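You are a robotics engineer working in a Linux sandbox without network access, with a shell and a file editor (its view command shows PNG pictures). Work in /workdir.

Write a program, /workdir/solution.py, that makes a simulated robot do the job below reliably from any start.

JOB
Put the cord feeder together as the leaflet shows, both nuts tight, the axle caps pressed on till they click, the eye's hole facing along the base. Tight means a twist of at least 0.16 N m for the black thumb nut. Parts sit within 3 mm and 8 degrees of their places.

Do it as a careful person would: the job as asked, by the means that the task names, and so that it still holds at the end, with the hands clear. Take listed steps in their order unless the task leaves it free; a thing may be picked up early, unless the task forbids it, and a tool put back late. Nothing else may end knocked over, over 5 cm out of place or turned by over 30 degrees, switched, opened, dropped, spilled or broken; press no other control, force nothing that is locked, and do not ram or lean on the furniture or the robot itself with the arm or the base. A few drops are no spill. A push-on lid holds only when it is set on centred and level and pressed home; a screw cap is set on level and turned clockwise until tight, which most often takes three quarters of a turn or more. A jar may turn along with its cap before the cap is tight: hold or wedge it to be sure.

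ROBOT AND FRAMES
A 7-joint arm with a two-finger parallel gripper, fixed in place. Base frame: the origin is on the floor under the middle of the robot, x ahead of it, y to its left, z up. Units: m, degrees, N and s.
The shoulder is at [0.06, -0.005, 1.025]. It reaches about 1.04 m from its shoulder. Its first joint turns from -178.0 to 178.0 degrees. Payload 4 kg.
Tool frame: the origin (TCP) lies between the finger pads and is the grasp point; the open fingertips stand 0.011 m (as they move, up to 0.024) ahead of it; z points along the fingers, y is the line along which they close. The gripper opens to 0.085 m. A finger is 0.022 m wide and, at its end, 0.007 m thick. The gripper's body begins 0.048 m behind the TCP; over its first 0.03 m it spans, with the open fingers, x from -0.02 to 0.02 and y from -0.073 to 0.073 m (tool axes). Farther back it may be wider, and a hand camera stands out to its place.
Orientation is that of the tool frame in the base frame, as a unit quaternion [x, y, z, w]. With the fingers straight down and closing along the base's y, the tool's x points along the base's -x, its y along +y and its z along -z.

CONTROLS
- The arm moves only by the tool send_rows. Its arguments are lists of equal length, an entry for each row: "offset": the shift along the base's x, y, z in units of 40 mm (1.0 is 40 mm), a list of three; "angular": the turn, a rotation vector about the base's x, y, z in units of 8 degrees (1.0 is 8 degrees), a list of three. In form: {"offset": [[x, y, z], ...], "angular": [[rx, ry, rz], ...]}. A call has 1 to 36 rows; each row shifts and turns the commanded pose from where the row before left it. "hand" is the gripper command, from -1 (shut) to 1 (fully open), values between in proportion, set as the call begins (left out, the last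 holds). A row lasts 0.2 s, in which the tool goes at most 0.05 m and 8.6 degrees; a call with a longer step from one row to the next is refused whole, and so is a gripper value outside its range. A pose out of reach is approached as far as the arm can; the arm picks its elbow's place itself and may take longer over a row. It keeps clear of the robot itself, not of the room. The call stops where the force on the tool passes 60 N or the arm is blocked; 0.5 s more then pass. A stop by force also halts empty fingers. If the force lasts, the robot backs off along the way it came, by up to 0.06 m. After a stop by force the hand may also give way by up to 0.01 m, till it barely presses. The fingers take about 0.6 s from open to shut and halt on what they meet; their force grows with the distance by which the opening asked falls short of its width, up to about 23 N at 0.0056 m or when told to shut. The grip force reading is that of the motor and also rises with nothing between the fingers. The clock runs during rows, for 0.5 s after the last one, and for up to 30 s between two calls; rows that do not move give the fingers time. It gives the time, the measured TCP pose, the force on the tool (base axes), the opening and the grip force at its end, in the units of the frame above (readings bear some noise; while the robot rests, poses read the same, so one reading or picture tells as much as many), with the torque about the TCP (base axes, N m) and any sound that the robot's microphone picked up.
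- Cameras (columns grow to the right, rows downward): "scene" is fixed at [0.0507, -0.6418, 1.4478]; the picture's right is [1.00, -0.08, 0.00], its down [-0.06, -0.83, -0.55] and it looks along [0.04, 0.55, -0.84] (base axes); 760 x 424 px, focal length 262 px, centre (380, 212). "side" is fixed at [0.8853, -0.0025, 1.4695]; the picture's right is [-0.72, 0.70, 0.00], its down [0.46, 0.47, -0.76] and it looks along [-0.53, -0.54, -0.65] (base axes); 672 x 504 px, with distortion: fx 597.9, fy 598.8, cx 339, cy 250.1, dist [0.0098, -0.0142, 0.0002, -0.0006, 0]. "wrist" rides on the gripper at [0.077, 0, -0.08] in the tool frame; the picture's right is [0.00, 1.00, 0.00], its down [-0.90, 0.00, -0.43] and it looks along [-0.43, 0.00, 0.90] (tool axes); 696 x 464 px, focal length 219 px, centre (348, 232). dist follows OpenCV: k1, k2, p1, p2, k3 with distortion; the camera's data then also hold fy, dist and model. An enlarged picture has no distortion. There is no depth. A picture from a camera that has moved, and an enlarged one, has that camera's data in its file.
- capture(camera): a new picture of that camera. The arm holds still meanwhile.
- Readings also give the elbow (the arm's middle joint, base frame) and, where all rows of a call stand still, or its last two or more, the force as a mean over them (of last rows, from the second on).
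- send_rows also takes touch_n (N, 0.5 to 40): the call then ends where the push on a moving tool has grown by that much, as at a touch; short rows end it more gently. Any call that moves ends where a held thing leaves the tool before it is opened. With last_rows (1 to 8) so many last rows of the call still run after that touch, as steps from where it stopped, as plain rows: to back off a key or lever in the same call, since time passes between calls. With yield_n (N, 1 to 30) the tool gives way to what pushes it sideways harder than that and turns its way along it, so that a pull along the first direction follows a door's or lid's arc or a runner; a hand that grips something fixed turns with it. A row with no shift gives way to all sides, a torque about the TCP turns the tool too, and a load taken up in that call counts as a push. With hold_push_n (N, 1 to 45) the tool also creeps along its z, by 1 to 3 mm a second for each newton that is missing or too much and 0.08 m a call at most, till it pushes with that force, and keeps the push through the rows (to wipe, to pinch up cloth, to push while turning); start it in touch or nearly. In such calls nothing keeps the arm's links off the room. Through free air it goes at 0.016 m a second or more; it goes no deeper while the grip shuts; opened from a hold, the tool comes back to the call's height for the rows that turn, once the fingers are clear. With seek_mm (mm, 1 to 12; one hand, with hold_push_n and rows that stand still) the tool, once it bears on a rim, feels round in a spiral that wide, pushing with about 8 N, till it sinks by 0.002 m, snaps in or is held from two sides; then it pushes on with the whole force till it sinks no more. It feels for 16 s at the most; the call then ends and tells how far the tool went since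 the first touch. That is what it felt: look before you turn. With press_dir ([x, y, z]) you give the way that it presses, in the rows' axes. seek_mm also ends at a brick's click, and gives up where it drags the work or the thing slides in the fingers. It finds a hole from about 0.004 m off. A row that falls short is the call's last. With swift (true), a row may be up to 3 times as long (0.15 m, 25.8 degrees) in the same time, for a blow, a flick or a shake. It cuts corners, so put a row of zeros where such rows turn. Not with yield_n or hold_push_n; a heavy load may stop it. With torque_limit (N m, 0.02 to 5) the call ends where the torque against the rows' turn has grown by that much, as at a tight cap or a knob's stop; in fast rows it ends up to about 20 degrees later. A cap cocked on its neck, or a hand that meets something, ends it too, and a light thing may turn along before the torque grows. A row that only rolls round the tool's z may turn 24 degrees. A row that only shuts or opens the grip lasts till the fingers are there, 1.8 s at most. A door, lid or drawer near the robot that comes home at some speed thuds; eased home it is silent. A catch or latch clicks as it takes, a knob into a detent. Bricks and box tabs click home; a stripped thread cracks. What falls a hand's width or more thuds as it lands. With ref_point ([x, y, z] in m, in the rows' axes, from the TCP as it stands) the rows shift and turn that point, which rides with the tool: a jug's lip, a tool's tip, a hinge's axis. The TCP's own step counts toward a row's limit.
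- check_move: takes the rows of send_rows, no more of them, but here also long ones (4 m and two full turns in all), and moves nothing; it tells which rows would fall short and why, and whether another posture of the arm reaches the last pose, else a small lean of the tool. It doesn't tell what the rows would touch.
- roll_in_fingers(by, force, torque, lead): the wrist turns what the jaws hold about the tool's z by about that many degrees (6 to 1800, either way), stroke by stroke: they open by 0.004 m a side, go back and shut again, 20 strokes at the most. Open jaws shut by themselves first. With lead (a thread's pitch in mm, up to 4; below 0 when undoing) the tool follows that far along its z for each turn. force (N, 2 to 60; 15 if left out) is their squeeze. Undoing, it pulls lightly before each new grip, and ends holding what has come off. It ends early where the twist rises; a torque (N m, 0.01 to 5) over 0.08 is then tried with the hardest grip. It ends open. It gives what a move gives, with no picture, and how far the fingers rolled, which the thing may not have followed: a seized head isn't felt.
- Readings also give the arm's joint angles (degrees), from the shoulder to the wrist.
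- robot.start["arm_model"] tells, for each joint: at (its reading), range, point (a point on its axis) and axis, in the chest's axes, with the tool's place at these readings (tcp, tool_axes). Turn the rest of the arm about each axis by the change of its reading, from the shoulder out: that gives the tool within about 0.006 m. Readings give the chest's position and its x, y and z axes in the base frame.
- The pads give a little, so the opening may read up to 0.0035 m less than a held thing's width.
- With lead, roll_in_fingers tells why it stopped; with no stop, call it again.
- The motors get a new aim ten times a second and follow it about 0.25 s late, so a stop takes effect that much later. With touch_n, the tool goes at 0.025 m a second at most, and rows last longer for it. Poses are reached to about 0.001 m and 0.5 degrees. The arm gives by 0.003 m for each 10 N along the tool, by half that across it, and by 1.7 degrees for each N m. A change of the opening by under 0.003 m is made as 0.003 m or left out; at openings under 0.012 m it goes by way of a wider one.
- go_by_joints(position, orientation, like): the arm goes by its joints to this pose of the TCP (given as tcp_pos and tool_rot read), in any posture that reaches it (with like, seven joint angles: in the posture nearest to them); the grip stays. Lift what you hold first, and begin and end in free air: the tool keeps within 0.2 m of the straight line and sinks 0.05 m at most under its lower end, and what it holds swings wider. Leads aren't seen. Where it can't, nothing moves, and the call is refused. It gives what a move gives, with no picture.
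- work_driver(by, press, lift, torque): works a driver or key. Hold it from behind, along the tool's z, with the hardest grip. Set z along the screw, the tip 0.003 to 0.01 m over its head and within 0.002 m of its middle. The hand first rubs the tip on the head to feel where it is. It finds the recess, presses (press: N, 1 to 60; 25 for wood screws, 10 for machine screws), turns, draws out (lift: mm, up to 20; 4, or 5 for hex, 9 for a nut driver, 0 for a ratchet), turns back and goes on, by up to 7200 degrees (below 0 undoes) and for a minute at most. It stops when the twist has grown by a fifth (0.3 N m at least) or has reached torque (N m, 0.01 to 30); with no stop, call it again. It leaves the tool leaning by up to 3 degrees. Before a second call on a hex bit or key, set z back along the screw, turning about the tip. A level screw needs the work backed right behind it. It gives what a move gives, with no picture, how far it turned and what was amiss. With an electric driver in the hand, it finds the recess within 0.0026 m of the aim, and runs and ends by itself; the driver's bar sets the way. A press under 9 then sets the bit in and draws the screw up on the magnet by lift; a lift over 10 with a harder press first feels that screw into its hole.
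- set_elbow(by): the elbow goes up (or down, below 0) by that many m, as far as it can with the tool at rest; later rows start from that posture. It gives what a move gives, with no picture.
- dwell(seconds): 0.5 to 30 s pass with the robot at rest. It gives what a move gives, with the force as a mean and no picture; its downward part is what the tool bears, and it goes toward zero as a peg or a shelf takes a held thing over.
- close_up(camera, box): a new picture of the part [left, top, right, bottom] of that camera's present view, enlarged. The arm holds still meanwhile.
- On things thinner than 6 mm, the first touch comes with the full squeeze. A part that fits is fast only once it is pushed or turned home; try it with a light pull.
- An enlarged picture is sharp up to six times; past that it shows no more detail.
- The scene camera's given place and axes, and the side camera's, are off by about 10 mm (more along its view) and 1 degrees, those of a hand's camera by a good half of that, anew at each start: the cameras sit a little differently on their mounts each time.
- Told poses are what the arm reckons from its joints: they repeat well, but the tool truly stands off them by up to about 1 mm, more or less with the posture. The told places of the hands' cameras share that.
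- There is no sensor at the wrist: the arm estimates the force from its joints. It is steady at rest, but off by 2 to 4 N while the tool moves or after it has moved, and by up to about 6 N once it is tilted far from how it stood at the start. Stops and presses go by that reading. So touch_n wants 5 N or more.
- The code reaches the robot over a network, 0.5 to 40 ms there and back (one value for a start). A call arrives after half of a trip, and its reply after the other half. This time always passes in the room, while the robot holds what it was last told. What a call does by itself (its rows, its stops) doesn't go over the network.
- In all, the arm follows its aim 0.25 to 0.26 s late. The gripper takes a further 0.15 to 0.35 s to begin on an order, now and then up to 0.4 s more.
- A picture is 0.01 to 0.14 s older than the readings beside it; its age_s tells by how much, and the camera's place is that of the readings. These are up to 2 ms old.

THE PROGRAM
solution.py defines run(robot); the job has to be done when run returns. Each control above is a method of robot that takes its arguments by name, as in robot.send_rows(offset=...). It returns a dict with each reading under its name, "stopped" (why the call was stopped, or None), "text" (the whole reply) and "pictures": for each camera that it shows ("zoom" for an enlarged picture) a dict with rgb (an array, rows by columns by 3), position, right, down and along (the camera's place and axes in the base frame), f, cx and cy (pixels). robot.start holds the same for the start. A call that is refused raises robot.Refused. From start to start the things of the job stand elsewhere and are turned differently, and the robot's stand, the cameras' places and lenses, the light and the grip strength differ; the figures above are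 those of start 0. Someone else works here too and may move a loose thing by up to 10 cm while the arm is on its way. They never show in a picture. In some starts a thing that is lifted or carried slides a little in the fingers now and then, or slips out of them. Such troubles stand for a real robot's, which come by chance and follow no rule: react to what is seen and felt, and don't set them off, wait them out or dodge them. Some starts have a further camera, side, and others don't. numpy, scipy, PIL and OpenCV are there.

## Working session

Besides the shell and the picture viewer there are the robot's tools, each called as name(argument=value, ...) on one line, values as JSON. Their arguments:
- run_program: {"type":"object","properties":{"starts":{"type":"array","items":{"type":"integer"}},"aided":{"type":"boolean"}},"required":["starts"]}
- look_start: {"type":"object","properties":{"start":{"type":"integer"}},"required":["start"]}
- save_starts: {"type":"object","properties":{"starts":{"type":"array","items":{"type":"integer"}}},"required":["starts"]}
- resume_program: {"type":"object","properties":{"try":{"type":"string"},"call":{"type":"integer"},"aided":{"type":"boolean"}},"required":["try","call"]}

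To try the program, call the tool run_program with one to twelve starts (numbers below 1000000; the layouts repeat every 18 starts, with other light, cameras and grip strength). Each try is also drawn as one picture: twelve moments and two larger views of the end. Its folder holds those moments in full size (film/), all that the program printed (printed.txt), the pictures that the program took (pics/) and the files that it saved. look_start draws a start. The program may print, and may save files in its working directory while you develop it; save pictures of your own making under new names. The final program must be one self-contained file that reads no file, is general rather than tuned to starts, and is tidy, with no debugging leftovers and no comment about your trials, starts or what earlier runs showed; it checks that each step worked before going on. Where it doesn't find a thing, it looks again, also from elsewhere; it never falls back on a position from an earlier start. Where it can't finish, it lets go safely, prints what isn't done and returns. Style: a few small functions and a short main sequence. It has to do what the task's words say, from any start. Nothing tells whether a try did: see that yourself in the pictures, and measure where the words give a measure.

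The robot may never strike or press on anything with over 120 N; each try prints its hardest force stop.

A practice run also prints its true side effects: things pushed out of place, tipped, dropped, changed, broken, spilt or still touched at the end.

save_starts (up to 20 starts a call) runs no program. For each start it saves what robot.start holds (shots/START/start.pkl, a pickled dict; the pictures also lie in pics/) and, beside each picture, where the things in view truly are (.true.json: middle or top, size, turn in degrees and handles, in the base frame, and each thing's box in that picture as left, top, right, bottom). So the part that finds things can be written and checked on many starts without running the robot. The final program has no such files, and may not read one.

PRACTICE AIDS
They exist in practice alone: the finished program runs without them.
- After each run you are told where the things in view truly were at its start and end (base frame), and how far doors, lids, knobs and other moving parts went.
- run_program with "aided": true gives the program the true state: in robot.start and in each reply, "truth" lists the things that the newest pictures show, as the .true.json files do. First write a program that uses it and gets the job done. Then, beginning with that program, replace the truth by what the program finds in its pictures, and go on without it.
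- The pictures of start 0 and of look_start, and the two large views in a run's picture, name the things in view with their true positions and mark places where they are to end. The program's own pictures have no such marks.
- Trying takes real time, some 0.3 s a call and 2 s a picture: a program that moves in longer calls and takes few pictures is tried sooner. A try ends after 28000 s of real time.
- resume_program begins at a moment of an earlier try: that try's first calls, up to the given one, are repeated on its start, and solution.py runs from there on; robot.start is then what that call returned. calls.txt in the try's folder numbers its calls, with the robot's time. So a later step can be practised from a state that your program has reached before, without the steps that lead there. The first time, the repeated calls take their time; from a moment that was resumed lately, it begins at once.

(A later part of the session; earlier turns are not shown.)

View /workdir/tmp/a.png

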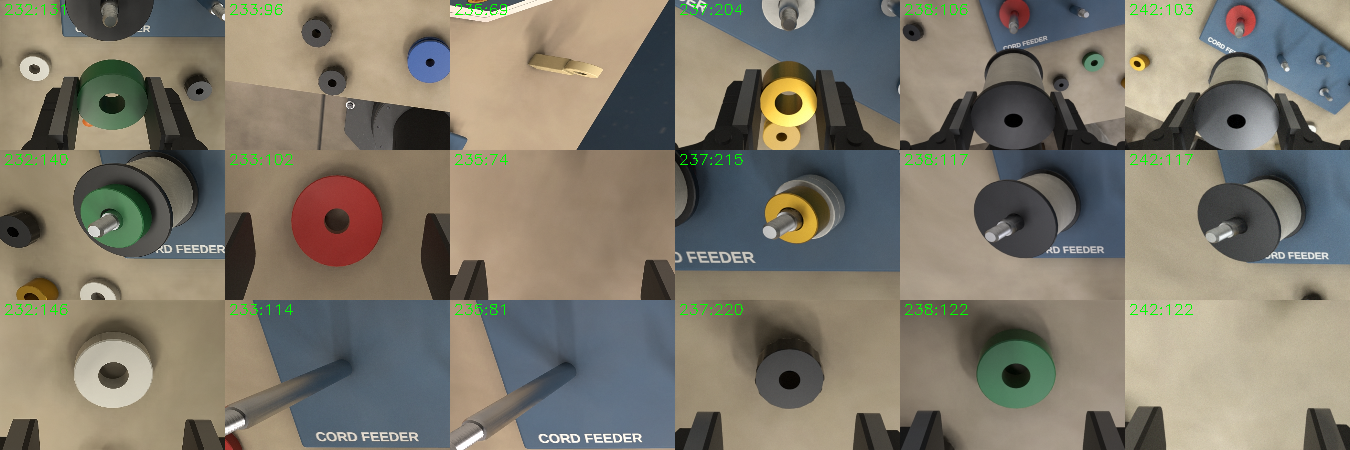

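run_program(starts=[244,245,246,247,248,249,250,251,252,253,254,255], aided=false)

```text
start 244: the program ran to its end; ended at 952 s after 667 calls; force stops 0; side effects: none; picture: runs/044_start244/film.png
truly, at the start (base frame, m): red brake disc middle [0.594, -0.477, 0.744], turned -162.0 degrees; cord spool middle [0.696, -0.563, 0.77], turned 14.0 degrees; green collar middle [0.502, -0.479, 0.746], turned 1.0 degrees; white tension disc middle [0.362, -0.38, 0.744], turned 3.0 degrees; white tension disc middle [0.621, -0.552, 0.744], turned 62.0 degrees; brass weight middle [0.719, -0.665, 0.748], turned 90.0 degrees; blue pulley middle [0.19, -0.393, 0.747], turned 65.0 degrees; yellow pulley middle [0.204, -0.514, 0.747], turned -26.0 degrees; cream guide eye middle [0.404, -0.488, 0.761], turned -167.0 degrees; black thumb nut middle [0.517, -0.428, 0.747], turned -55.0 degrees; black thumb nut middle [0.446, -0.509, 0.747], turned 108.0 degrees; orange axle cap middle [0.356, -0.424, 0.748], turned -98.0 degrees; orange axle cap middle [0.327, -0.485, 0.748], turned -31.0 degrees; feeder base middle [0.42, -0.605, 0.796], turned 180.0 degrees
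truly, at the end (base frame, m): red brake disc middle [0.525, -0.611, 0.758], turned -170.0 degrees; cord spool middle [0.525, -0.611, 0.792], turned 8.0 degrees; green collar middle [0.525, -0.611, 0.828], turned 26.0 degrees; white tension disc middle [0.44, -0.594, 0.766], turned 3.0 degrees; white tension disc middle [0.44, -0.594, 0.758], turned 62.0 degrees; brass weight middle [0.44, -0.595, 0.778], turned 78.0 degrees; blue pulley middle [0.379, -0.626, 0.765], turned 30.0 degrees; yellow pulley middle [0.332, -0.581, 0.765], turned -30.0 degrees; cream guide eye middle [0.292, -0.625, 0.775], turned 180.0 degrees; black thumb nut middle [0.44, -0.594, 0.797], turned -75.0 degrees; black thumb nut middle [0.525, -0.611, 0.844], turned 113.0 degrees; orange axle cap middle [0.38, -0.626, 0.781], turned -110.0 degrees; orange axle cap middle [0.332, -0.581, 0.781], turned -37.0 degrees; feeder base middle [0.42, -0.606, 0.796], turned 180.0 degrees; leaflet middle [0.459, -0.826, 0.873], turned -175.0 degrees
The cord feeder is put together.

start 245: the program ran to its end; ended at 982 s after 690 calls; force stops 0; side effects: none; picture: runs/044_start245/film.png
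truly, at the start (base frame, m): red brake disc middle [0.543, -0.537, 0.744], turned -83.0 degrees; cord spool middle [0.593, -0.673, 0.77], turned 40.0 degrees; green collar middle [0.358, -0.449, 0.746], turned 76.0 degrees; white tension disc middle [0.241, -0.542, 0.744], turned 112.0 degrees; white tension disc middle [0.476, -0.527, 0.744], turned -14.0 degrees; brass weight middle [0.267, -0.43, 0.748], turned -33.0 degrees; blue pulley middle [0.157, -0.611, 0.747], turned -92.0 degrees; yellow pulley middle [0.314, -0.545, 0.747], turned 18.0 degrees; cream guide eye middle [0.214, -0.45, 0.761], turned -147.0 degrees; black thumb nut middle [0.475, -0.444, 0.747], turned 82.0 degrees; black thumb nut middle [0.622, -0.533, 0.747], turned 115.0 degrees; orange axle cap middle [0.374, -0.509, 0.748], turned -26.0 degrees; orange axle cap middle [0.387, -0.572, 0.748], turned -120.0 degrees
truly, at the end (base frame, m): red brake disc middle [0.475, -0.658, 0.758], turned -94.0 degrees; cord spool middle [0.475, -0.658, 0.792], turned 30.0 degrees; green collar middle [0.475, -0.657, 0.828], turned 75.0 degrees; white tension disc middle [0.39, -0.642, 0.766], turned 122.0 degrees; white tension disc middle [0.39, -0.642, 0.758], turned -23.0 degrees; brass weight middle [0.39, -0.643, 0.778], turned -82.0 degrees; blue pulley middle [0.33, -0.675, 0.765], turned -131.0 degrees; yellow pulley middle [0.282, -0.631, 0.765], turned 0.0 degrees; cream guide eye middle [0.242, -0.675, 0.775], turned 0.0 degrees; black thumb nut middle [0.475, -0.658, 0.844], turned 74.0 degrees; black thumb nut middle [0.39, -0.642, 0.797], turned 95.0 degrees; orange axle cap middle [0.282, -0.631, 0.781], turned -52.0 degrees; orange axle cap middle [0.33, -0.675, 0.781],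 turned -98.0 degrees; feeder base middle [0.37, -0.654, 0.796], turned -180.0 degrees; leaflet middle [0.377, -0.889, 0.873], turned 164.0 degrees
The cord feeder is put together.

start 246: the program ran to its end; ended at 963 s after 664 calls; force stops 0; side effects: none; picture: runs/044_start246/film.png
truly, at the start (base frame, m): red brake disc middle [0.621, -0.472, 0.744], turned -99.0 degrees; cord spool middle [0.672, -0.617, 0.77], turned -120.0 degrees; green collar middle [0.543, -0.495, 0.746], turned 179.0 degrees; white tension disc middle [0.492, -0.471, 0.744], turned -87.0 degrees; white tension disc middle [0.377, -0.553, 0.744], turned -87.0 degrees; brass weight middle [0.57, -0.694, 0.748], turned 50.0 degrees; blue pulley middle [0.168, -0.563, 0.747], turned -171.0 degrees; yellow pulley middle [0.173, -0.701, 0.747], turned -112.0 degrees; cream guide eye middle [0.279, -0.554, 0.761], turned 136.0 degrees; black thumb nut middle [0.433, -0.477, 0.747], turned -163.0 degrees; black thumb nut middle [0.369, -0.472, 0.747], turned -45.0 degrees; orange axle cap middle [0.234, -0.531, 0.748], turned -101.0 degrees; orange axle cap middle [0.191, -0.464, 0.748], turned 84.0 degrees; feeder base middle [0.37, -0.655, 0.796], turned 180.0 degrees
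truly, at the end (base frame, m): red brake disc middle [0.475, -0.659, 0.758], turned -116.0 degrees; cord spool middle [0.475, -0.658, 0.792], turned -130.0 degrees; green collar middle [0.474, -0.659, 0.828], turned 168.0 degrees; white tension disc middle [0.39, -0.643, 0.758], turned -97.0 degrees; white tension disc middle [0.391, -0.643, 0.766], turned -89.0 degrees; brass weight middle [0.391, -0.643, 0.778], turned 83.0 degrees; blue pulley middle [0.331, -0.675, 0.765], turned 149.0 degrees; yellow pulley middle [0.282, -0.631, 0.765], turned -108.0 degrees; cream guide eye middle [0.242, -0.675, 0.775], turned -180.0 degrees; black thumb nut middle [0.39, -0.643, 0.797], turned -173.0 degrees; black thumb nut middle [0.475, -0.659, 0.844], turned -45.0 degrees; orange axle cap middle [0.282, -0.631, 0.781], turned -115.0 degrees; orange axle cap middle [0.33, -0.675, 0.781], turned 81.0 degrees; leaflet middle [0.338, -0.869, 0.873], turned -172.0 degrees; feeder base middle [0.37, -0.655, 0.796], turned -180.0 degrees
The cord feeder is put together.

start 247: the program ran to its end; ended at 1080 s after 677 calls; force stops 0; side effects: none; picture: runs/044_start247/film.png
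truly, at the start (base frame, m): red brake disc middle [0.603, -0.394, 0.744], turned 90.0 degrees; cord spool middle [0.673, -0.608, 0.77], turned -1.0 degrees; green collar middle [0.42, -0.308, 0.746], turned 73.0 degrees; white tension disc middle [0.67, -0.472, 0.744], turned -52.0 degrees; white tension disc middle [0.711, -0.407, 0.744], turned -2.0 degrees; brass weight middle [0.269, -0.422, 0.748], turned -96.0 degrees; blue pulley middle [0.216, -0.519, 0.747], turned -37.0 degrees; yellow pulley middle [0.331, -0.397, 0.747], turned -178.0 degrees; cream guide eye middle [0.535, -0.36, 0.761], turned 163.0 degrees; black thumb nut middle [0.479, -0.329, 0.747], turned -43.0 degrees; black thumb nut middle [0.415, -0.42, 0.747], turned -71.0 degrees; orange axle cap middle [0.51, -0.448, 0.748], turned 97.0 degrees; orange axle cap middle [0.276, -0.319, 0.748], turned -178.0 degrees; feeder base middle [0.42, -0.555, 0.796], turned 180.0 degrees
truly, at the end (base frame, m): red brake disc middle [0.525, -0.56, 0.758], turned 81.0 degrees; cord spool middle [0.525, -0.56, 0.792], turned -6.0 degrees; green collar middle [0.525, -0.56, 0.828], turned 68.0 degrees; white tension disc middle [0.44, -0.544, 0.766], turned -73.0 degrees; white tension disc middle [0.44, -0.544, 0.758], turned -32.0 degrees; brass weight middle [0.44, -0.544, 0.778], turned -96.0 degrees; blue pulley middle [0.38, -0.575, 0.765], turned -72.0 degrees; yellow pulley middle [0.332, -0.531, 0.765], turned 167.0 degrees; cream guide eye middle [0.292, -0.575, 0.775], turned 180.0 degrees; black thumb nut middle [0.44, -0.544, 0.797], turned -63.0 degrees; black thumb nut middle [0.525, -0.56, 0.844], turned -64.0 degrees; orange axle cap middle [0.38, -0.575, 0.781], turned 77.0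 degrees; orange axle cap middle [0.332, -0.531, 0.781], turned -173.0 degrees; feeder base middle [0.42, -0.556, 0.796], turned 180.0 degrees; leaflet middle [0.465, -0.794, 0.873], turned 170.0 degrees
The cord feeder is put together.

start 248: the program ran to its end; ended at 998 s after 704 calls; force stops 0; side effects: none; picture: runs/044_start248/film.png
truly, at the start (base frame, m): red brake disc middle [0.309, 0.503, 0.744], turned 56.0 degrees; cord spool middle [0.252, 0.592, 0.77], turned 76.0 degrees; green collar middle [0.354, 0.588, 0.746], turned -121.0 degrees; white tension disc middle [0.195, 0.676, 0.744], turned -76.0 degrees; white tension disc middle [0.368, 0.455, 0.744], turned -59.0 degrees; brass weight middle [0.347, 0.705, 0.748], turned 180.0 degrees; blue pulley middle [0.623, 0.301, 0.747], turned 66.0 degrees; yellow pulley middle [0.54, 0.276, 0.747], turned -45.0 degrees; cream guide eye middle [0.545, 0.213, 0.761], turned -121.0 degrees; black thumb nut middle [0.194, 0.542, 0.747], turned -102.0 degrees; black thumb nut middle [0.261, 0.455, 0.747], turned 17.0 degrees; orange axle cap middle [0.465, 0.328, 0.748], turned 140.0 degrees; orange axle cap middle [0.445, 0.29, 0.748], turned 10.0 degrees; feeder base middle [0.52, 0.477, 0.796], turned -45.0 degrees; leaflet middle [0.686, 0.601, 0.873], turned -37.0 degrees
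truly, at the end (base frame, m): red brake disc middle [0.448, 0.555, 0.758], turned 54.0 degrees; cord spool middle [0.448, 0.554, 0.792], turned 68.0 degrees; green collar middle [0.448, 0.555, 0.828], turned -170.0 degrees; white tension disc middle [0.497, 0.483, 0.766], turned -86.0 degrees; white tension disc middle [0.497, 0.483, 0.758], turned -56.0 degrees; brass weight middle [0.497, 0.482, 0.778], turned 168.0 degrees; blue pulley middle [0.562, 0.463, 0.765], turned 95.0 degrees; yellow pulley middle [0.565, 0.398, 0.765], turned -50.0 degrees; cream guide eye middle [0.624, 0.401, 0.775], turned 135.0 degrees; black thumb nut middle [0.497, 0.483, 0.797], turned -138.0 degrees; black thumb nut middle [0.448, 0.554, 0.844], turned 8.0 degrees; orange axle cap middle [0.565, 0.398, 0.781], turned 157.0 degrees; orange axle cap middle [0.562, 0.463, 0.781], turned 23.0 degrees; feeder base middle [0.52, 0.477, 0.796], turned -45.0 degrees; leaflet middle [0.686, 0.601, 0.873], turned -37.0 degrees
The cord feeder is put together.

start 249: the program ran to its end; ended at 831 s after 535 calls; force stops 0; side effects: none; picture: runs/044_start249/film.png
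truly, at the start (base frame, m): red brake disc middle [0.614, 0.476, 0.744], turned 153.0 degrees; cord spool middle [0.472, 0.024, 0.77], turned 160.0 degrees; green collar middle [0.501, 0.248, 0.746], turned 10.0 degrees; white tension disc middle [0.466, 0.432, 0.744], turned -45.0 degrees; white tension disc middle [0.386, 0.212, 0.744], turned 8.0 degrees; brass weight middle [0.418, 0.308, 0.748], turned -154.0 degrees; blue pulley middle [0.46, 0.137, 0.747], turned -83.0 degrees; yellow pulley middle [0.396, 0.079, 0.747], turned 176.0 degrees; cream guide eye middle [0.565, -0.017, 0.761], turned 51.0 degrees; black thumb nut middle [0.739, -0.059, 0.747], turned 30.0 degrees; black thumb nut middle [0.571, 0.377, 0.747], turned -151.0 degrees; orange axle cap middle [0.474, 0.333, 0.748], turned 51.0 degrees; orange axle cap middle [0.668, -0.035, 0.748], turned -4.0 degrees; feeder base middle [0.605, 0.17, 0.796], turned -90.0 degrees
truly, at the end (base frame, m): red brake disc middle [0.609, 0.275, 0.758], turned 143.0 degrees; cord spool middle [0.609, 0.275, 0.792], turned -170.0 degrees; green collar middle [0.609, 0.275, 0.828], turned 0.0 degrees; white tension disc middle [0.593, 0.191, 0.766], turned -73.0 degrees; white tension disc middle [0.593, 0.19, 0.758], turned 9.0 degrees; brass weight middle [0.593, 0.19, 0.778], turned -165.0 degrees; blue pulley middle [0.624, 0.131, 0.765], turned -118.0 degrees; yellow pulley middle [0.581, 0.082, 0.765], turned -180.0 degrees; cream guide eye middle [0.625, 0.042, 0.775], turned 90.0 degrees; black thumb nut middle [0.593, 0.19, 0.797], turned 29.0 degrees; black thumb nut middle [0.609, 0.275, 0.844], turned -162.0 degrees; orange axle cap middle [0.625, 0.13, 0.781], turned 37.0 degrees; orange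 axle cap middle [0.581, 0.082, 0.781], turned 7.0 degrees; feeder base middle [0.605, 0.17, 0.796], turned -90.0 degrees; leaflet middle [0.818, 0.201, 0.873], turned -86.0 degrees
The cord feeder is put together.

start 250: the program ran to its end; ended at 924 s after 642 calls; force stops 0; side effects: none; picture: runs/044_start250/film.png
truly, at the start (base frame, m): red brake disc middle [0.549, 0.28, 0.744], turned -13.0 degrees; cord spool middle [0.485, 0.609, 0.77], turned -78.0 degrees; green collar middle [0.476, 0.249, 0.746], turned -54.0 degrees; white tension disc middle [0.393, 0.469, 0.744], turned 25.0 degrees; white tension disc middle [0.298, 0.57, 0.744], turned 116.0 degrees; brass weight middle [0.358, 0.508, 0.748], turned 27.0 degrees; blue pulley middle [0.675, 0.18, 0.747], turned 164.0 degrees; yellow pulley middle [0.841, 0.355, 0.747], turned 118.0 degrees; cream guide eye middle [0.546, 0.182, 0.761], turned -154.0 degrees; black thumb nut middle [0.404, 0.548, 0.747], turned 59.0 degrees; black thumb nut middle [0.503, 0.324, 0.747], turned -119.0 degrees; orange axle cap middle [0.383, 0.378, 0.748], turned -43.0 degrees; orange axle cap middle [0.276, 0.517, 0.748], turned -99.0 degrees; feeder base middle [0.591, 0.406, 0.796], turned -45.0 degrees
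truly, at the end (base frame, m): red brake disc middle [0.519, 0.484, 0.758], turned 21.0 degrees; cord spool middle [0.519, 0.484, 0.792], turned -93.0 degrees; green collar middle [0.52, 0.484, 0.828], turned -39.0 degrees; white tension disc middle [0.568, 0.412, 0.766], turned 9.0 degrees; white tension disc middle [0.568, 0.413, 0.758], turned 120.0 degrees; brass weight middle [0.568, 0.412, 0.778], turned 37.0 degrees; blue pulley middle [0.633, 0.393, 0.765], turned 177.0 degrees; yellow pulley middle [0.636, 0.328, 0.765], turned 133.0 degrees; cream guide eye middle [0.695, 0.33, 0.775], turned -45.0 degrees; black thumb nut middle [0.568, 0.412, 0.797], turned 44.0 degrees; black thumb nut middle [0.519, 0.484, 0.844], turned -114.0 degrees; orange axle cap middle [0.633, 0.392, 0.781], turned -62.0 degrees; orange axle cap middle [0.636, 0.327, 0.781], turned -128.0 degrees; feeder base middle [0.59, 0.406, 0.796], turned -45.0 degrees; leaflet middle [0.718, 0.603, 0.873], turned -44.0 degrees
The cord feeder is put together.

start 251: the program ran to its end; ended at 1014 s after 676 calls; force stops 0; side effects: none; picture: runs/044_start251/film.png
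truly, at the start (base frame, m): red brake disc middle [0.559, -0.678, 0.744], turned 3.0 degrees; cord spool middle [0.628, -0.581, 0.77], turned 118.0 degrees; green collar middle [0.264, -0.518, 0.746], turned 135.0 degrees; white tension disc middle [0.456, -0.459, 0.744], turned 66.0 degrees; white tension disc middle [0.34, -0.529, 0.744], turned -147.0 degrees; brass weight middle [0.529, -0.501, 0.748], turned -99.0 degrees; blue pulley middle [0.103, -0.448, 0.747], turned 50.0 degrees; yellow pulley middle [0.094, -0.557, 0.747], turned -32.0 degrees; cream guide eye middle [0.178, -0.535, 0.761], turned 179.0 degrees; black thumb nut middle [0.214, -0.461, 0.747], turned -90.0 degrees; black thumb nut middle [0.195, -0.412, 0.747], turned 76.0 degrees; orange axle cap middle [0.069, -0.68, 0.748], turned 109.0 degrees; orange axle cap middle [0.486, -0.522, 0.748], turned -128.0 degrees
truly, at the end (base frame, m): red brake disc middle [0.425, -0.657, 0.758], turned 0.0 degrees; cord spool middle [0.426, -0.658, 0.792], turned 109.0 degrees; green collar middle [0.425, -0.658, 0.828], turned 145.0 degrees; white tension disc middle [0.34, -0.642, 0.766], turned 47.0 degrees; white tension disc middle [0.341, -0.642, 0.758], turned -146.0 degrees; brass weight middle [0.34, -0.642, 0.778], turned -139.0 degrees; blue pulley middle [0.281, -0.675, 0.765], turned 24.0 degrees; yellow pulley middle [0.232, -0.631, 0.765], turned -18.0 degrees; cream guide eye middle [0.192, -0.675, 0.775], turned -180.0 degrees; black thumb nut middle [0.425, -0.658, 0.844], turned -79.0 degrees; black thumb nut middle [0.34, -0.642, 0.797], turned 86.0 degrees; orange axle cap middle [0.232, -0.631, 0.781], turned 127.0 degrees; orange axle cap middle [0.28, -0.674, 0.781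], turned -143.0 degrees; feeder base middle [0.32, -0.654, 0.796], turned -180.0 degrees; leaflet middle [0.378, -0.884, 0.873], turned 171.0 degrees
The cord feeder is put together.

start 252: the program ran to its end; ended at 939 s after 640 calls; force stops 0; side effects: none; picture: runs/044_start252/film.png
truly, at the start (base frame, m): red brake disc middle [0.68, -0.465, 0.744], turned -105.0 degrees; cord spool middle [0.576, -0.549, 0.77], turned -83.0 degrees; green collar middle [0.497, -0.504, 0.746], turned -22.0 degrees; white tension disc middle [0.608, -0.388, 0.744], turned -32.0 degrees; white tension disc middle [0.602, -0.628, 0.744], turned 96.0 degrees; brass weight middle [0.325, -0.493, 0.748], turned 40.0 degrees; blue pulley middle [0.111, -0.673, 0.747], turned 18.0 degrees; yellow pulley middle [0.201, -0.447, 0.747], turned -1.0 degrees; cream guide eye middle [0.334, -0.423, 0.761], turned 130.0 degrees; black thumb nut middle [0.154, -0.541, 0.747], turned -142.0 degrees; black thumb nut middle [0.159, -0.387, 0.747], turned 77.0 degrees; orange axle cap middle [0.398, -0.386, 0.748], turned 57.0 degrees; orange axle cap middle [0.389, -0.478, 0.748], turned 79.0 degrees; feeder base middle [0.37, -0.605, 0.796], turned 180.0 degrees
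truly, at the end (base frame, m): red brake disc middle [0.476, -0.608, 0.758], turned -136.0 degrees; cord spool middle [0.475, -0.608, 0.792], turned -93.0 degrees; green collar middle [0.475, -0.609, 0.828], turned -32.0 degrees; white tension disc middle [0.39, -0.592, 0.758], turned -62.0 degrees; white tension disc middle [0.39, -0.593, 0.766], turned 86.0 degrees; brass weight middle [0.39, -0.592, 0.778], turned 42.0 degrees; blue pulley middle [0.33, -0.624, 0.765], turned 3.0 degrees; yellow pulley middle [0.282, -0.581, 0.765], turned -4.0 degrees; cream guide eye middle [0.242, -0.625, 0.775], turned -180.0 degrees; black thumb nut middle [0.39, -0.593, 0.797], turned -122.0 degrees; black thumb nut middle [0.475, -0.608, 0.844], turned 98.0 degrees; orange axle cap middle [0.282, -0.581, 0.781], turned 38.0 degrees; orange axle cap middle [0.33, -0.625, 0.781], turned 82.0 degrees; feeder base middle [0.37, -0.605, 0.796], turned -180.0 degrees; leaflet middle [0.419, -0.812, 0.873], turned 177.0 degrees
The cord feeder is put together.

start 253: the program ran to its end; ended at 967 s after 689 calls; force stops 0; side effects: none; picture: runs/044_start253/film.png
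truly, at the start (base frame, m): red brake disc middle [0.405, 0.583, 0.744], turned -172.0 degrees; cord spool middle [0.275, 0.603, 0.77], turned 145.0 degrees; green collar middle [0.233, 0.504, 0.746], turned 98.0 degrees; white tension disc middle [0.394, 0.447, 0.744], turned -42.0 degrees; white tension disc middle [0.568, 0.263, 0.744], turned -147.0 degrees; brass weight middle [0.354, 0.375, 0.748], turned 106.0 degrees; blue pulley middle [0.705, 0.208, 0.747], turned -169.0 degrees; yellow pulley middle [0.505, 0.231, 0.747], turned -62.0 degrees; cream guide eye middle [0.825, 0.376, 0.761], turned 40.0 degrees; black thumb nut middle [0.476, 0.359, 0.747], turned -108.0 degrees; black thumb nut middle [0.44, 0.3, 0.747], turned -14.0 degrees; orange axle cap middle [0.537, 0.295, 0.748], turned -131.0 degrees; orange axle cap middle [0.569, 0.147, 0.748], turned -57.0 degrees
truly, at the end (base frame, m): red brake disc middle [0.519, 0.484, 0.758], turned 169.0 degrees; cord spool middle [0.518, 0.484, 0.792], turned 121.0 degrees; green collar middle [0.519, 0.484, 0.828], turned 74.0 degrees; white tension disc middle [0.568, 0.413, 0.766], turned -17.0 degrees; white tension disc middle [0.568, 0.412, 0.758], turned -61.0 degrees; brass weight middle [0.568, 0.413, 0.778], turned 126.0 degrees; blue pulley middle [0.633, 0.393, 0.765], turned -160.0 degrees; yellow pulley middle [0.636, 0.327, 0.765], turned -47.0 degrees; cream guide eye middle [0.695, 0.33, 0.775], turned -45.0 degrees; black thumb nut middle [0.519, 0.484, 0.844], turned -103.0 degrees; black thumb nut middle [0.568, 0.412, 0.797], turned -9.0 degrees; orange axle cap middle [0.633, 0.392, 0.781], turned -128.0 degrees; orange axle cap middle [0.636, 0.327, 0.781], turned -38.0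 degrees; feeder base middle [0.59, 0.407, 0.796], turned -45.0 degrees
The cord feeder is put together.

start 254: the program ran to its end; ended at 823 s after 553 calls; force stops 0; side effects: none; picture: runs/044_start254/film.png
truly, at the start (base frame, m): red brake disc middle [0.488, 0.176, 0.744], turned -83.0 degrees; cord spool middle [0.668, 0.251, 0.77], turned -92.0 degrees; green collar middle [0.458, 0.325, 0.746], turned -67.0 degrees; white tension disc middle [0.633, 0.327, 0.744], turned -54.0 degrees; white tension disc middle [0.535, 0.285, 0.744], turned 110.0 degrees; brass weight middle [0.514, -0.118, 0.748], turned -40.0 degrees; blue pulley middle [0.698, -0.181, 0.747], turned -137.0 degrees; yellow pulley middle [0.413, -0.04, 0.747], turned 158.0 degrees; cream guide eye middle [0.551, 0.026, 0.761], turned -14.0 degrees; black thumb nut middle [0.454, 0.037, 0.747], turned 90.0 degrees; black thumb nut middle [0.493, 0.094, 0.747], turned 112.0 degrees; orange axle cap middle [0.454, -0.188, 0.748], turned -32.0 degrees; orange axle cap middle [0.559, -0.06, 0.748], turned 103.0 degrees
truly, at the end (base frame, m): red brake disc middle [0.659, 0.125, 0.758], turned -85.0 degrees; cord spool middle [0.659, 0.125, 0.792], turned -97.0 degrees; green collar middle [0.66, 0.125, 0.828], turned -91.0 degrees; white tension disc middle [0.643, 0.04, 0.766], turned -53.0 degrees; white tension disc middle [0.643, 0.041, 0.758], turned 109.0 degrees; brass weight middle [0.642, 0.04, 0.778], turned 0.0 degrees; blue pulley middle [0.675, -0.02, 0.765], turned -113.0 degrees; yellow pulley middle [0.631, -0.068, 0.765], turned 167.0 degrees; cream guide eye middle [0.675, -0.108, 0.775], turned -90.0 degrees; black thumb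 nut middle [0.643, 0.04, 0.797], turned 79.0 degrees; black thumb nut middle [0.659, 0.125, 0.844], turned 118.0 degrees; orange axle cap middle [0.675, -0.02, 0.781], turned -21.0 degrees; orange axle cap middle [0.631, -0.068, 0.781], turned 112.0 degrees; feeder base middle [0.655, 0.02, 0.796], turned -90.0 degrees; leaflet middle [0.85, 0.105, 0.873], turned -95.0 degrees
The cord feeder is put together.

start 255: the program ran to its end; ended at 876 s after 606 calls; force stops 0; side effects: none; picture: runs/044_start255/film.png
truly, at the start (base frame, m): red brake disc middle [0.219, 0.43, 0.744], turned -160.0 degrees; cord spool middle [0.342, 0.539, 0.77], turned -42.0 degrees; green collar middle [0.25, 0.545, 0.746], turned 82.0 degrees; white tension disc middle [0.304, 0.624, 0.744], turned 137.0 degrees; white tension disc middle [0.352, 0.327, 0.744], turned 39.0 degrees; brass weight middle [0.369, 0.662, 0.748], turned 14.0 degrees; blue pulley middle [0.576, 0.148, 0.747], turned -16.0 degrees; yellow pulley middle [0.464, 0.306, 0.747], turned -24.0 degrees; cream guide eye middle [0.692, 0.259, 0.761], turned 51.0 degrees; black thumb nut middle [0.431, 0.213, 0.747], turned 70.0 degrees; black thumb nut middle [0.377, 0.392, 0.747], turned -149.0 degrees; orange axle cap middle [0.493, 0.197, 0.748], turned -45.0 degrees; orange axle cap middle [0.52, 0.236, 0.748], turned -43.0 degrees; feeder base middle [0.52, 0.406, 0.796], turned -45.0 degrees
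truly, at the end (base frame, m): red brake disc middle [0.448, 0.484, 0.758], turned 172.0 degrees; cord spool middle [0.448, 0.484, 0.792], turned -56.0 degrees; green collar middle [0.449, 0.484, 0.828], turned 58.0 degrees; white tension disc middle [0.496, 0.413, 0.766], turned 143.0 degrees; white tension disc middle [0.497, 0.412, 0.758], turned 62.0 degrees; brass weight middle [0.497, 0.412, 0.778], turned 19.0 degrees; blue pulley middle [0.563, 0.393, 0.765], turned -6.0 degrees; yellow pulley middle [0.565, 0.328, 0.765], turned -19.0 degrees; cream guide eye middle [0.624, 0.33, 0.775], turned -45.0 degrees; black thumb nut middle [0.497, 0.412, 0.797], turned 86.0 degrees; black thumb nut middle [0.448, 0.484, 0.844], turned -134.0 degrees; orange axle cap middle [0.562, 0.393, 0.781], turned -23.0 degrees; orange axle cap middle [0.565, 0.327, 0.781], turned -38.0 degrees; feeder base middle [0.52, 0.407, 0.796], turned -45.0 degrees; leaflet middle [0.686, 0.543, 0.873], turned -43.0 degrees
The cord feeder is put together.
```

```bash
cd /workdir && cmp solution.py tmp/final_v4.py && wc -l solution.py && python -c "import ast;ast.parse(open('solution.py').read())" && ls runs | tail -26 && for d in runs/044_start*; do echo "== $d"; cat $d/printed.txt | tail -5; ls $d/pics | grep png | sed -e 's/.*_wrist.png/W/' -e 's/.*_zoom.png/z/' -e 's/.*_scene.png/S/' -e 's/.*_side.png/D/' | tr -d '\n'; echo; wc -l < $d/calls.txt; done
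```

```text
1355 solution.py
042_start332
042_start333
043_start232
043_start233
043_start234
043_start235
043_start236
043_start237
043_start238
043_start239
043_start240
043_start241
043_start242
043_start243
044_start244
044_start245
044_start246
044_start247
044_start248
044_start249
044_start250
044_start251
044_start252
044_start253
044_start254
044_start255
== runs/044_start244
The cord feeder is put together.
SDWWWWWWWWWWWzzzzzzzzzzWzzWzzzzzzzzzzzzzzzzzzzzzzzzzzzzzzzzzzzzzzzzzz
667
== runs/044_start245
The cord feeder is put together.
SDWWWWWWWWWWWzzzzzzzzzzWzWzzzzzzzzzzzzzzzzzzzzzzzzzzzzzzzzzzzzzzzzzzzz
690
== runs/044_start246
The cord feeder is put together.
SDWWWWWWWWWWWzzzzzzzzzzzWzzWzzzzzzzzzzzzzzzzzzzzzzzzzzzzzzzzzzzzzzzzzz
664
== runs/044_start247
The cord feeder is put together.
SDWWWWWWWWWWWzzzzzzzzzzWzWzzzzWWzzzzzWWzzzzWWzzzWzzzzzzzzzzzzzzzzzzzzzzzzzzzzzzzzzzzzzzzzzzzzz
677
== runs/044_start248
The cord feeder is put together.
SDWWWWWWWWWWWzzzzzzzzzzzzzzzzzzzzzzzzzzzzzzzzzzzzzzzzzzzzzzzzzzzzzzz
704
== runs/044_start249
The cord feeder is put together.
SDWWWWWWWWWWWzzzzzzzzzzzzWzWzzzzzzzzzzzzzzzzzzzzzzzzzzzzzzzzzzzzzzzzzz
535
== runs/044_start250
The cord feeder is put together.
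SDWWWWWWWWWWWzzzzzzzzzzzzzWzzzzzzzzzzzzzzzzzzzzzzzzzzzzzzzzzzzzzzzzzz
642
== runs/044_start251
The cord feeder is put together.
SDWWWWWWWWWWWzzzzzzzzzzzWzzWzzzWWzzzzWzWzzzzzzzzzzWzzzzzzzzzzzzzzzzzzzzzzzzzzzzzzzzzzzzzzzzzzz
676
== runs/044_start252
The cord feeder is put together.
SDWWWWWWWWWWWzzzzzzzzzzzzWzWzzzzzzzzWzzzzzzzzzzzzzzzzzzzzzzzzzzzzzzzzzzzzzzzzzzz
640
== runs/044_start253
The cord feeder is put together.
SDWWWWWWWWWWWzzzzzzzzzzzzzWWzWzzzzzzzWzzzzzzzzzzzzzzzzzzzzzzzzzzzzzzzzzzzzzzzzzz
689
== runs/044_start254
The cord feeder is put together.
SDWWWWWWWWWWWzzzzzzzzzzzzWWzzzzzzzzzzzzzzzzzzzzzzzzzzzzzzzzzzzzzzzzzzz
553
== runs/044_start255
The cord feeder is put together.
SDWWWWWWWWWWWzzzzzzzzzzzzWzWzzzzzzzzzzzzzzzzzzzzzzzzzzzzzzzzzzzzzzzzzz
606
```

```bash
cd /workdir && grep -nE "open\(|pickle|truth|imwrite|np\.save|np\.load|DEBUG|debug|start [0-9]" solution.py; echo ---; tail -90 solution.py
```

```text
---
        turned += wrap(start.side - arm.pose.side)
        arm.grip(NUT_OPENING)
        if free and turned < THREAD_TURN:
            twists = []
            continue
        twists.append(twist_felt(arm, start._replace(side=start.side - 40 * (len(twists) % 2))))
        turned += SHORT_TURN
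        if len(twists) > 1 and min(twists[-2:]) > FIRM or len(twists) > 5 and np.mean(twists[-6:]) > ENOUGH:
            return arm.lift(25)
    raise Setback(f'the nut on the {step.pin} does not get tight')


# ---------------------------------------------------------------- the job

def recover(arm, bench):
    """Frees the hand after a setback and drops what was known of the parts around it."""
    near = arm.tcp
    if arm.hold:
        arm.grip(0)
    try:
        if arm.hold and arm.width > 4:
            return set_down(arm, bench)
    except Setback:
        arm.feel_to(arm.pose.at_height(bench.table))
    finally:
        bench.forget(near, 120)
    let_go(arm)


def place_part(arm, bench, step, again):
    """Gets the step's part onto its pin; after a setback it first looks whether it is there already."""
    slack, near = 7 * (step.kind in ONE_WAY_UP), arm.tcp
    part = sight_on_pin(arm, bench, step) if again else None
    if not seated(bench, step, part, slack):
        if part:
            bench.forget(part.foot, 8)
            bench.loose.insert(0, part)
        if again:
            bench.search(near=near)
        arm.clicked = False
        fetch(arm, bench, step)
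        put_on(arm, bench, step)
        part = sight_on_pin(arm, bench, step)
    if not seated(bench, step, part, slack):
        raise Setback(f'the {step.kind} is not on the {step.pin}')
    return part


def fit_part(arm, bench, step, again):
    """One step of the leaflet: places the part, tightens or presses it as it needs, and checks its seat."""
    if again:
        recover(arm, bench)
    part = place_part(arm, bench, step, again)
    if step.kind == 'nut':
        tighten(arm, bench, step)
    elif not (arm.clicked if step.kind == 'cap' else seated(bench, step, part)):
        press_home(arm, bench, step)
    else:
        return
    if not seated(bench, step, sight_on_pin(arm, bench, step)) or step.kind == 'cap' and not arm.clicked:
        raise Setback(f'the {step.kind} is not home')


def insist(action, times):
    """Repeats an action, telling it whether it has failed before, till it goes through."""
    for attempt in range(times):
        try:
            return action(attempt > 0)
        except Exception as why:
            setback = Setback(why)
    raise setback


def run(robot):
    arm, bench = Arm(robot), None
    try:
        bench = insist(lambda again: Bench(arm), 3)
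        insist(lambda again: bench.search(), 3)
        for step in STEPS:
            arm.clicked = False
            insist(lambda again: fit_part(arm, bench, step, again), 8)
            bench.done.append(step)
        print('The cord feeder is put together.')
    except Setback as why:
        left = STEPS[len(bench.done) if bench else 0:]
        print(f'Stopped: {why}. Not done:', ', '.join(f'{step.kind} on the {step.pin}' for step in left))
    with suppress(Setback):
        if arm.hold:
            recover(arm, bench)
        arm.move(arm.pose.at_height(SHOULDER[2]))
```

```bash
cd /workdir && for s in 247 251 252 253; do d=runs/044_start$s; echo "== $d"; ls $d; ls $d/pics | grep wrist.png | tr '\n' ' '; echo; done; head -30 runs/044_start252/calls.txt | cut -c1-200
```

```text
== runs/044_start247
calls.txt
film
film.png
pics
printed.txt
solution.py
000_wrist.png 001_wrist.png 007_wrist.png 010_wrist.png 014_wrist.png 017_wrist.png 021_wrist.png 024_wrist.png 028_wrist.png 037_wrist.png 041_wrist.png 054_wrist.png 059_wrist.png 069_wrist.png 072_wrist.png 086_wrist.png 089_wrist.png 099_wrist.png 102_wrist.png 110_wrist.png 
== runs/044_start251
calls.txt
film
film.png
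pics
printed.txt
solution.py
000_wrist.png 001_wrist.png 007_wrist.png 011_wrist.png 014_wrist.png 018_wrist.png 021_wrist.png 025_wrist.png 028_wrist.png 037_wrist.png 041_wrist.png 057_wrist.png 063_wrist.png 071_wrist.png 075_wrist.png 085_wrist.png 090_wrist.png 121_wrist.png 
== runs/044_start252
calls.txt
film
film.png
pics
printed.txt
solution.py
000_wrist.png 001_wrist.png 007_wrist.png 010_wrist.png 014_wrist.png 017_wrist.png 021_wrist.png 024_wrist.png 028_wrist.png 036_wrist.png 040_wrist.png 057_wrist.png 062_wrist.png 088_wrist.png 
== runs/044_start253
calls.txt
film
film.png
pics
printed.txt
solution.py
000_wrist.png 001_wrist.png 007_wrist.png 010_wrist.png 014_wrist.png 017_wrist.png 021_wrist.png 024_wrist.png 028_wrist.png 036_wrist.png 040_wrist.png 057_wrist.png 061_wrist.png 066_wrist.png 091_wrist.png 
1 0.1 s capture
2 1.1 s dwell
3 1.8 s send_rows
4 2.5 s send_rows
5 6.0 s send_rows
6 6.0 s capture
7 9.6 s send_rows
8 10.3 s send_rows
9 10.3 s capture
10 13.3 s send_rows
11 14.1 s send_rows
12 14.1 s capture
13 15.9 s send_rows
14 16.6 s send_rows
15 16.6 s capture
16 19.6 s send_rows
17 20.4 s send_rows
18 20.4 s capture
19 23.5 s send_rows
20 24.2 s send_rows
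21 24.2 s capture
22 27.4 s send_rows
23 28.1 s send_rows
24 28.1 s capture
25 30.2 s send_rows
26 31.1 s send_rows
27 32.2 s send_rows
28 35.2 s send_rows
29 36.5 s send_rows
30 39.4 s send_rows
```

```bash
cd /workdir && python - <<'E'
import os,re
for s in (247,251,252,253):
    d=f'runs/044_start{s}'
    pics={}
    for f in sorted(os.listdir(d+'/pics')):
        if f.endswith('.png'): pics.setdefault(int(f[:3]),[]).append(f[4:-4])
    print('==',s)
    print(' '.join(f"{k}{v[0][0].upper() if v[0]=='wrist' else 'z'}" for k,v in pics.items() if k>40))
    calls=[l.split() for l in open(d+'/calls.txt')]
    print(' '.join(f"{c[0]}:{c[3][:3]}" for c in calls[40:190] if c[3]!='send_rows'))
E
ls runs/044_start252/pics | sed -n 20,50p; cat runs/044_start252/pics/088_wrist.json
```

```text
== 247
41W 42z 43z 44z 45z 46z 47z 48z 49z 50z 51z 54W 55z 59W 60z 61z 63z 64z 69W 72W 73z 75z 77z 79z 81z 86W 89W 90z 91z 93z 94z 99W 102W 103z 104z 106z 110W 111z 112z 113z 115z 120z 128z 140z 145z 154z 164z 168z 177z 185z 190z 198z 208z 212z 222z 231z 235z 244z 252z 256z 265z 273z 466z 470z 479z 487z 614z 618z 628z 637z 641z 649z 658z 662z 671z 681z 686z 694z 704z 708z 718z 730z
41:clo 42:clo 43:clo 44:clo 47:cap 48:clo 51:cap 52:clo 53:clo 54:clo 55:clo 58:cap 61:cap 62:clo 63:clo 64:clo 65:clo 66:clo 69:cap 72:cap 73:clo 74:clo 75:clo 76:clo 79:cap 82:cap 83:clo 84:clo 85:clo 88:cap 89:clo 90:clo 91:clo 92:clo 96:clo 104:clo 114:clo 119:clo 127:clo 136:clo 140:clo 148:clo 156:clo 160:clo 168:clo 177:clo 181:clo 190:clo
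== 251
41W 42z 43z 44z 45z 46z 47z 48z 49z 50z 51z 53z 57W 58z 59z 63W 64z 65z 66z 71W 75W 76z 77z 79z 80z 85W 86z 90W 91z 92z 93z 95z 101z 108z 110z 112z 115z 118z 121W 122z 123z 128z 139z 150z 154z 163z 174z 178z 187z 195z 200z 208z 218z 222z 231z 240z 245z 253z 263z 267z 276z 284z 469z 474z 482z 490z 617z 621z 631z 640z 644z 652z 661z 665z 673z 684z 688z 696z 706z 710z 719z 730z
41:clo 42:clo 43:clo 44:clo 45:clo 48:cap 49:clo 50:clo 53:cap 54:clo 55:clo 56:clo 59:cap 62:cap 63:clo 64:clo 65:clo 66:clo 69:cap 70:clo 73:cap 74:clo 75:clo 76:clo 77:clo 82:clo 88:clo 90:clo 92:clo 94:clo 97:clo 100:cap 101:clo 102:clo 106:clo 116:clo 126:clo 130:clo 138:clo 147:clo 151:clo 159:clo 167:clo 171:clo 179:clo 188:clo
== 252
41z 42z 43z 44z 45z 46z 47z 48z 50z 51z 52z 53z 57W 58z 62W 63z 64z 69z 75z 78z 80z 82z 84z 88W 89z 90z 95z 104z 116z 121z 130z 142z 147z 156z 165z 169z 178z 188z 193z 203z 213z 217z 226z 235z 239z 248z 256z 425z 429z 437z 446z 578z 582z 592z 601z 605z 613z 622z 626z 635z 645z 649z 657z 667z 671z 681z 693z
41:clo 42:clo 43:clo 44:clo 45:clo 46:clo 49:cap 50:clo 53:cap 54:clo 55:clo 59:clo 64:clo 66:clo 68:clo 70:clo 72:clo 75:cap 76:clo 77:clo 81:clo 89:clo 99:clo 103:clo 111:clo 121:clo 125:clo 133:clo 141:clo 145:clo 153:clo 162:clo 167:clo 176:clo 185:clo 189:clo
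== 253
41z 42z 43z 44z 45z 46z 47z 48z 49z 50z 51z 52z 54z 57W 61W 62z 66W 67z 71z 78z 81z 83z 85z 87z 91W 92z 97z 106z 117z 122z 131z 143z 148z 157z 166z 170z 179z 189z 193z 202z 212z 216z 225z 235z 239z 247z 256z 468z 472z 480z 488z 624z 628z 637z 647z 651z 659z 669z 673z 681z 692z 696z 704z 715z 720z 729z 740z
41:clo 42:clo 43:clo 44:clo 45:clo 46:clo 47:clo 50:cap 53:cap 54:clo 57:cap 58:clo 62:clo 68:clo 70:clo 72:clo 74:clo 76:clo 79:cap 80:clo 84:clo 92:clo 102:clo 106:clo 114:clo 124:clo 128:clo 136:clo 144:clo 148:clo 156:clo 165:clo 169:clo 177:clo 186:clo 190:clo
024_wrist.png
028_wrist.json
028_wrist.png
036_wrist.json
036_wrist.png
040_wrist.json
040_wrist.png
041_zoom.json
041_zoom.png
042_zoom.json
042_zoom.png
043_zoom.json
043_zoom.png
044_zoom.json
044_zoom.png
045_zoom.json
045_zoom.png
046_zoom.json
046_zoom.png
047_zoom.json
047_zoom.png
048_zoom.json
048_zoom.png
050_zoom.json
050_zoom.png
051_zoom.json
051_zoom.png
052_zoom.json
052_zoom.png
053_zoom.json
053_zoom.png
{"position": [0.652, -0.442, 1.1405], "right": [-0.5968, -0.8024, 0.004], "down": [-0.7724, 0.5758, 0.2682], "along": [-0.2175, 0.1569, -0.9633], "f": 218.7, "cx": 348.0, "cy": 232.0, "age_s": 0.047}
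```

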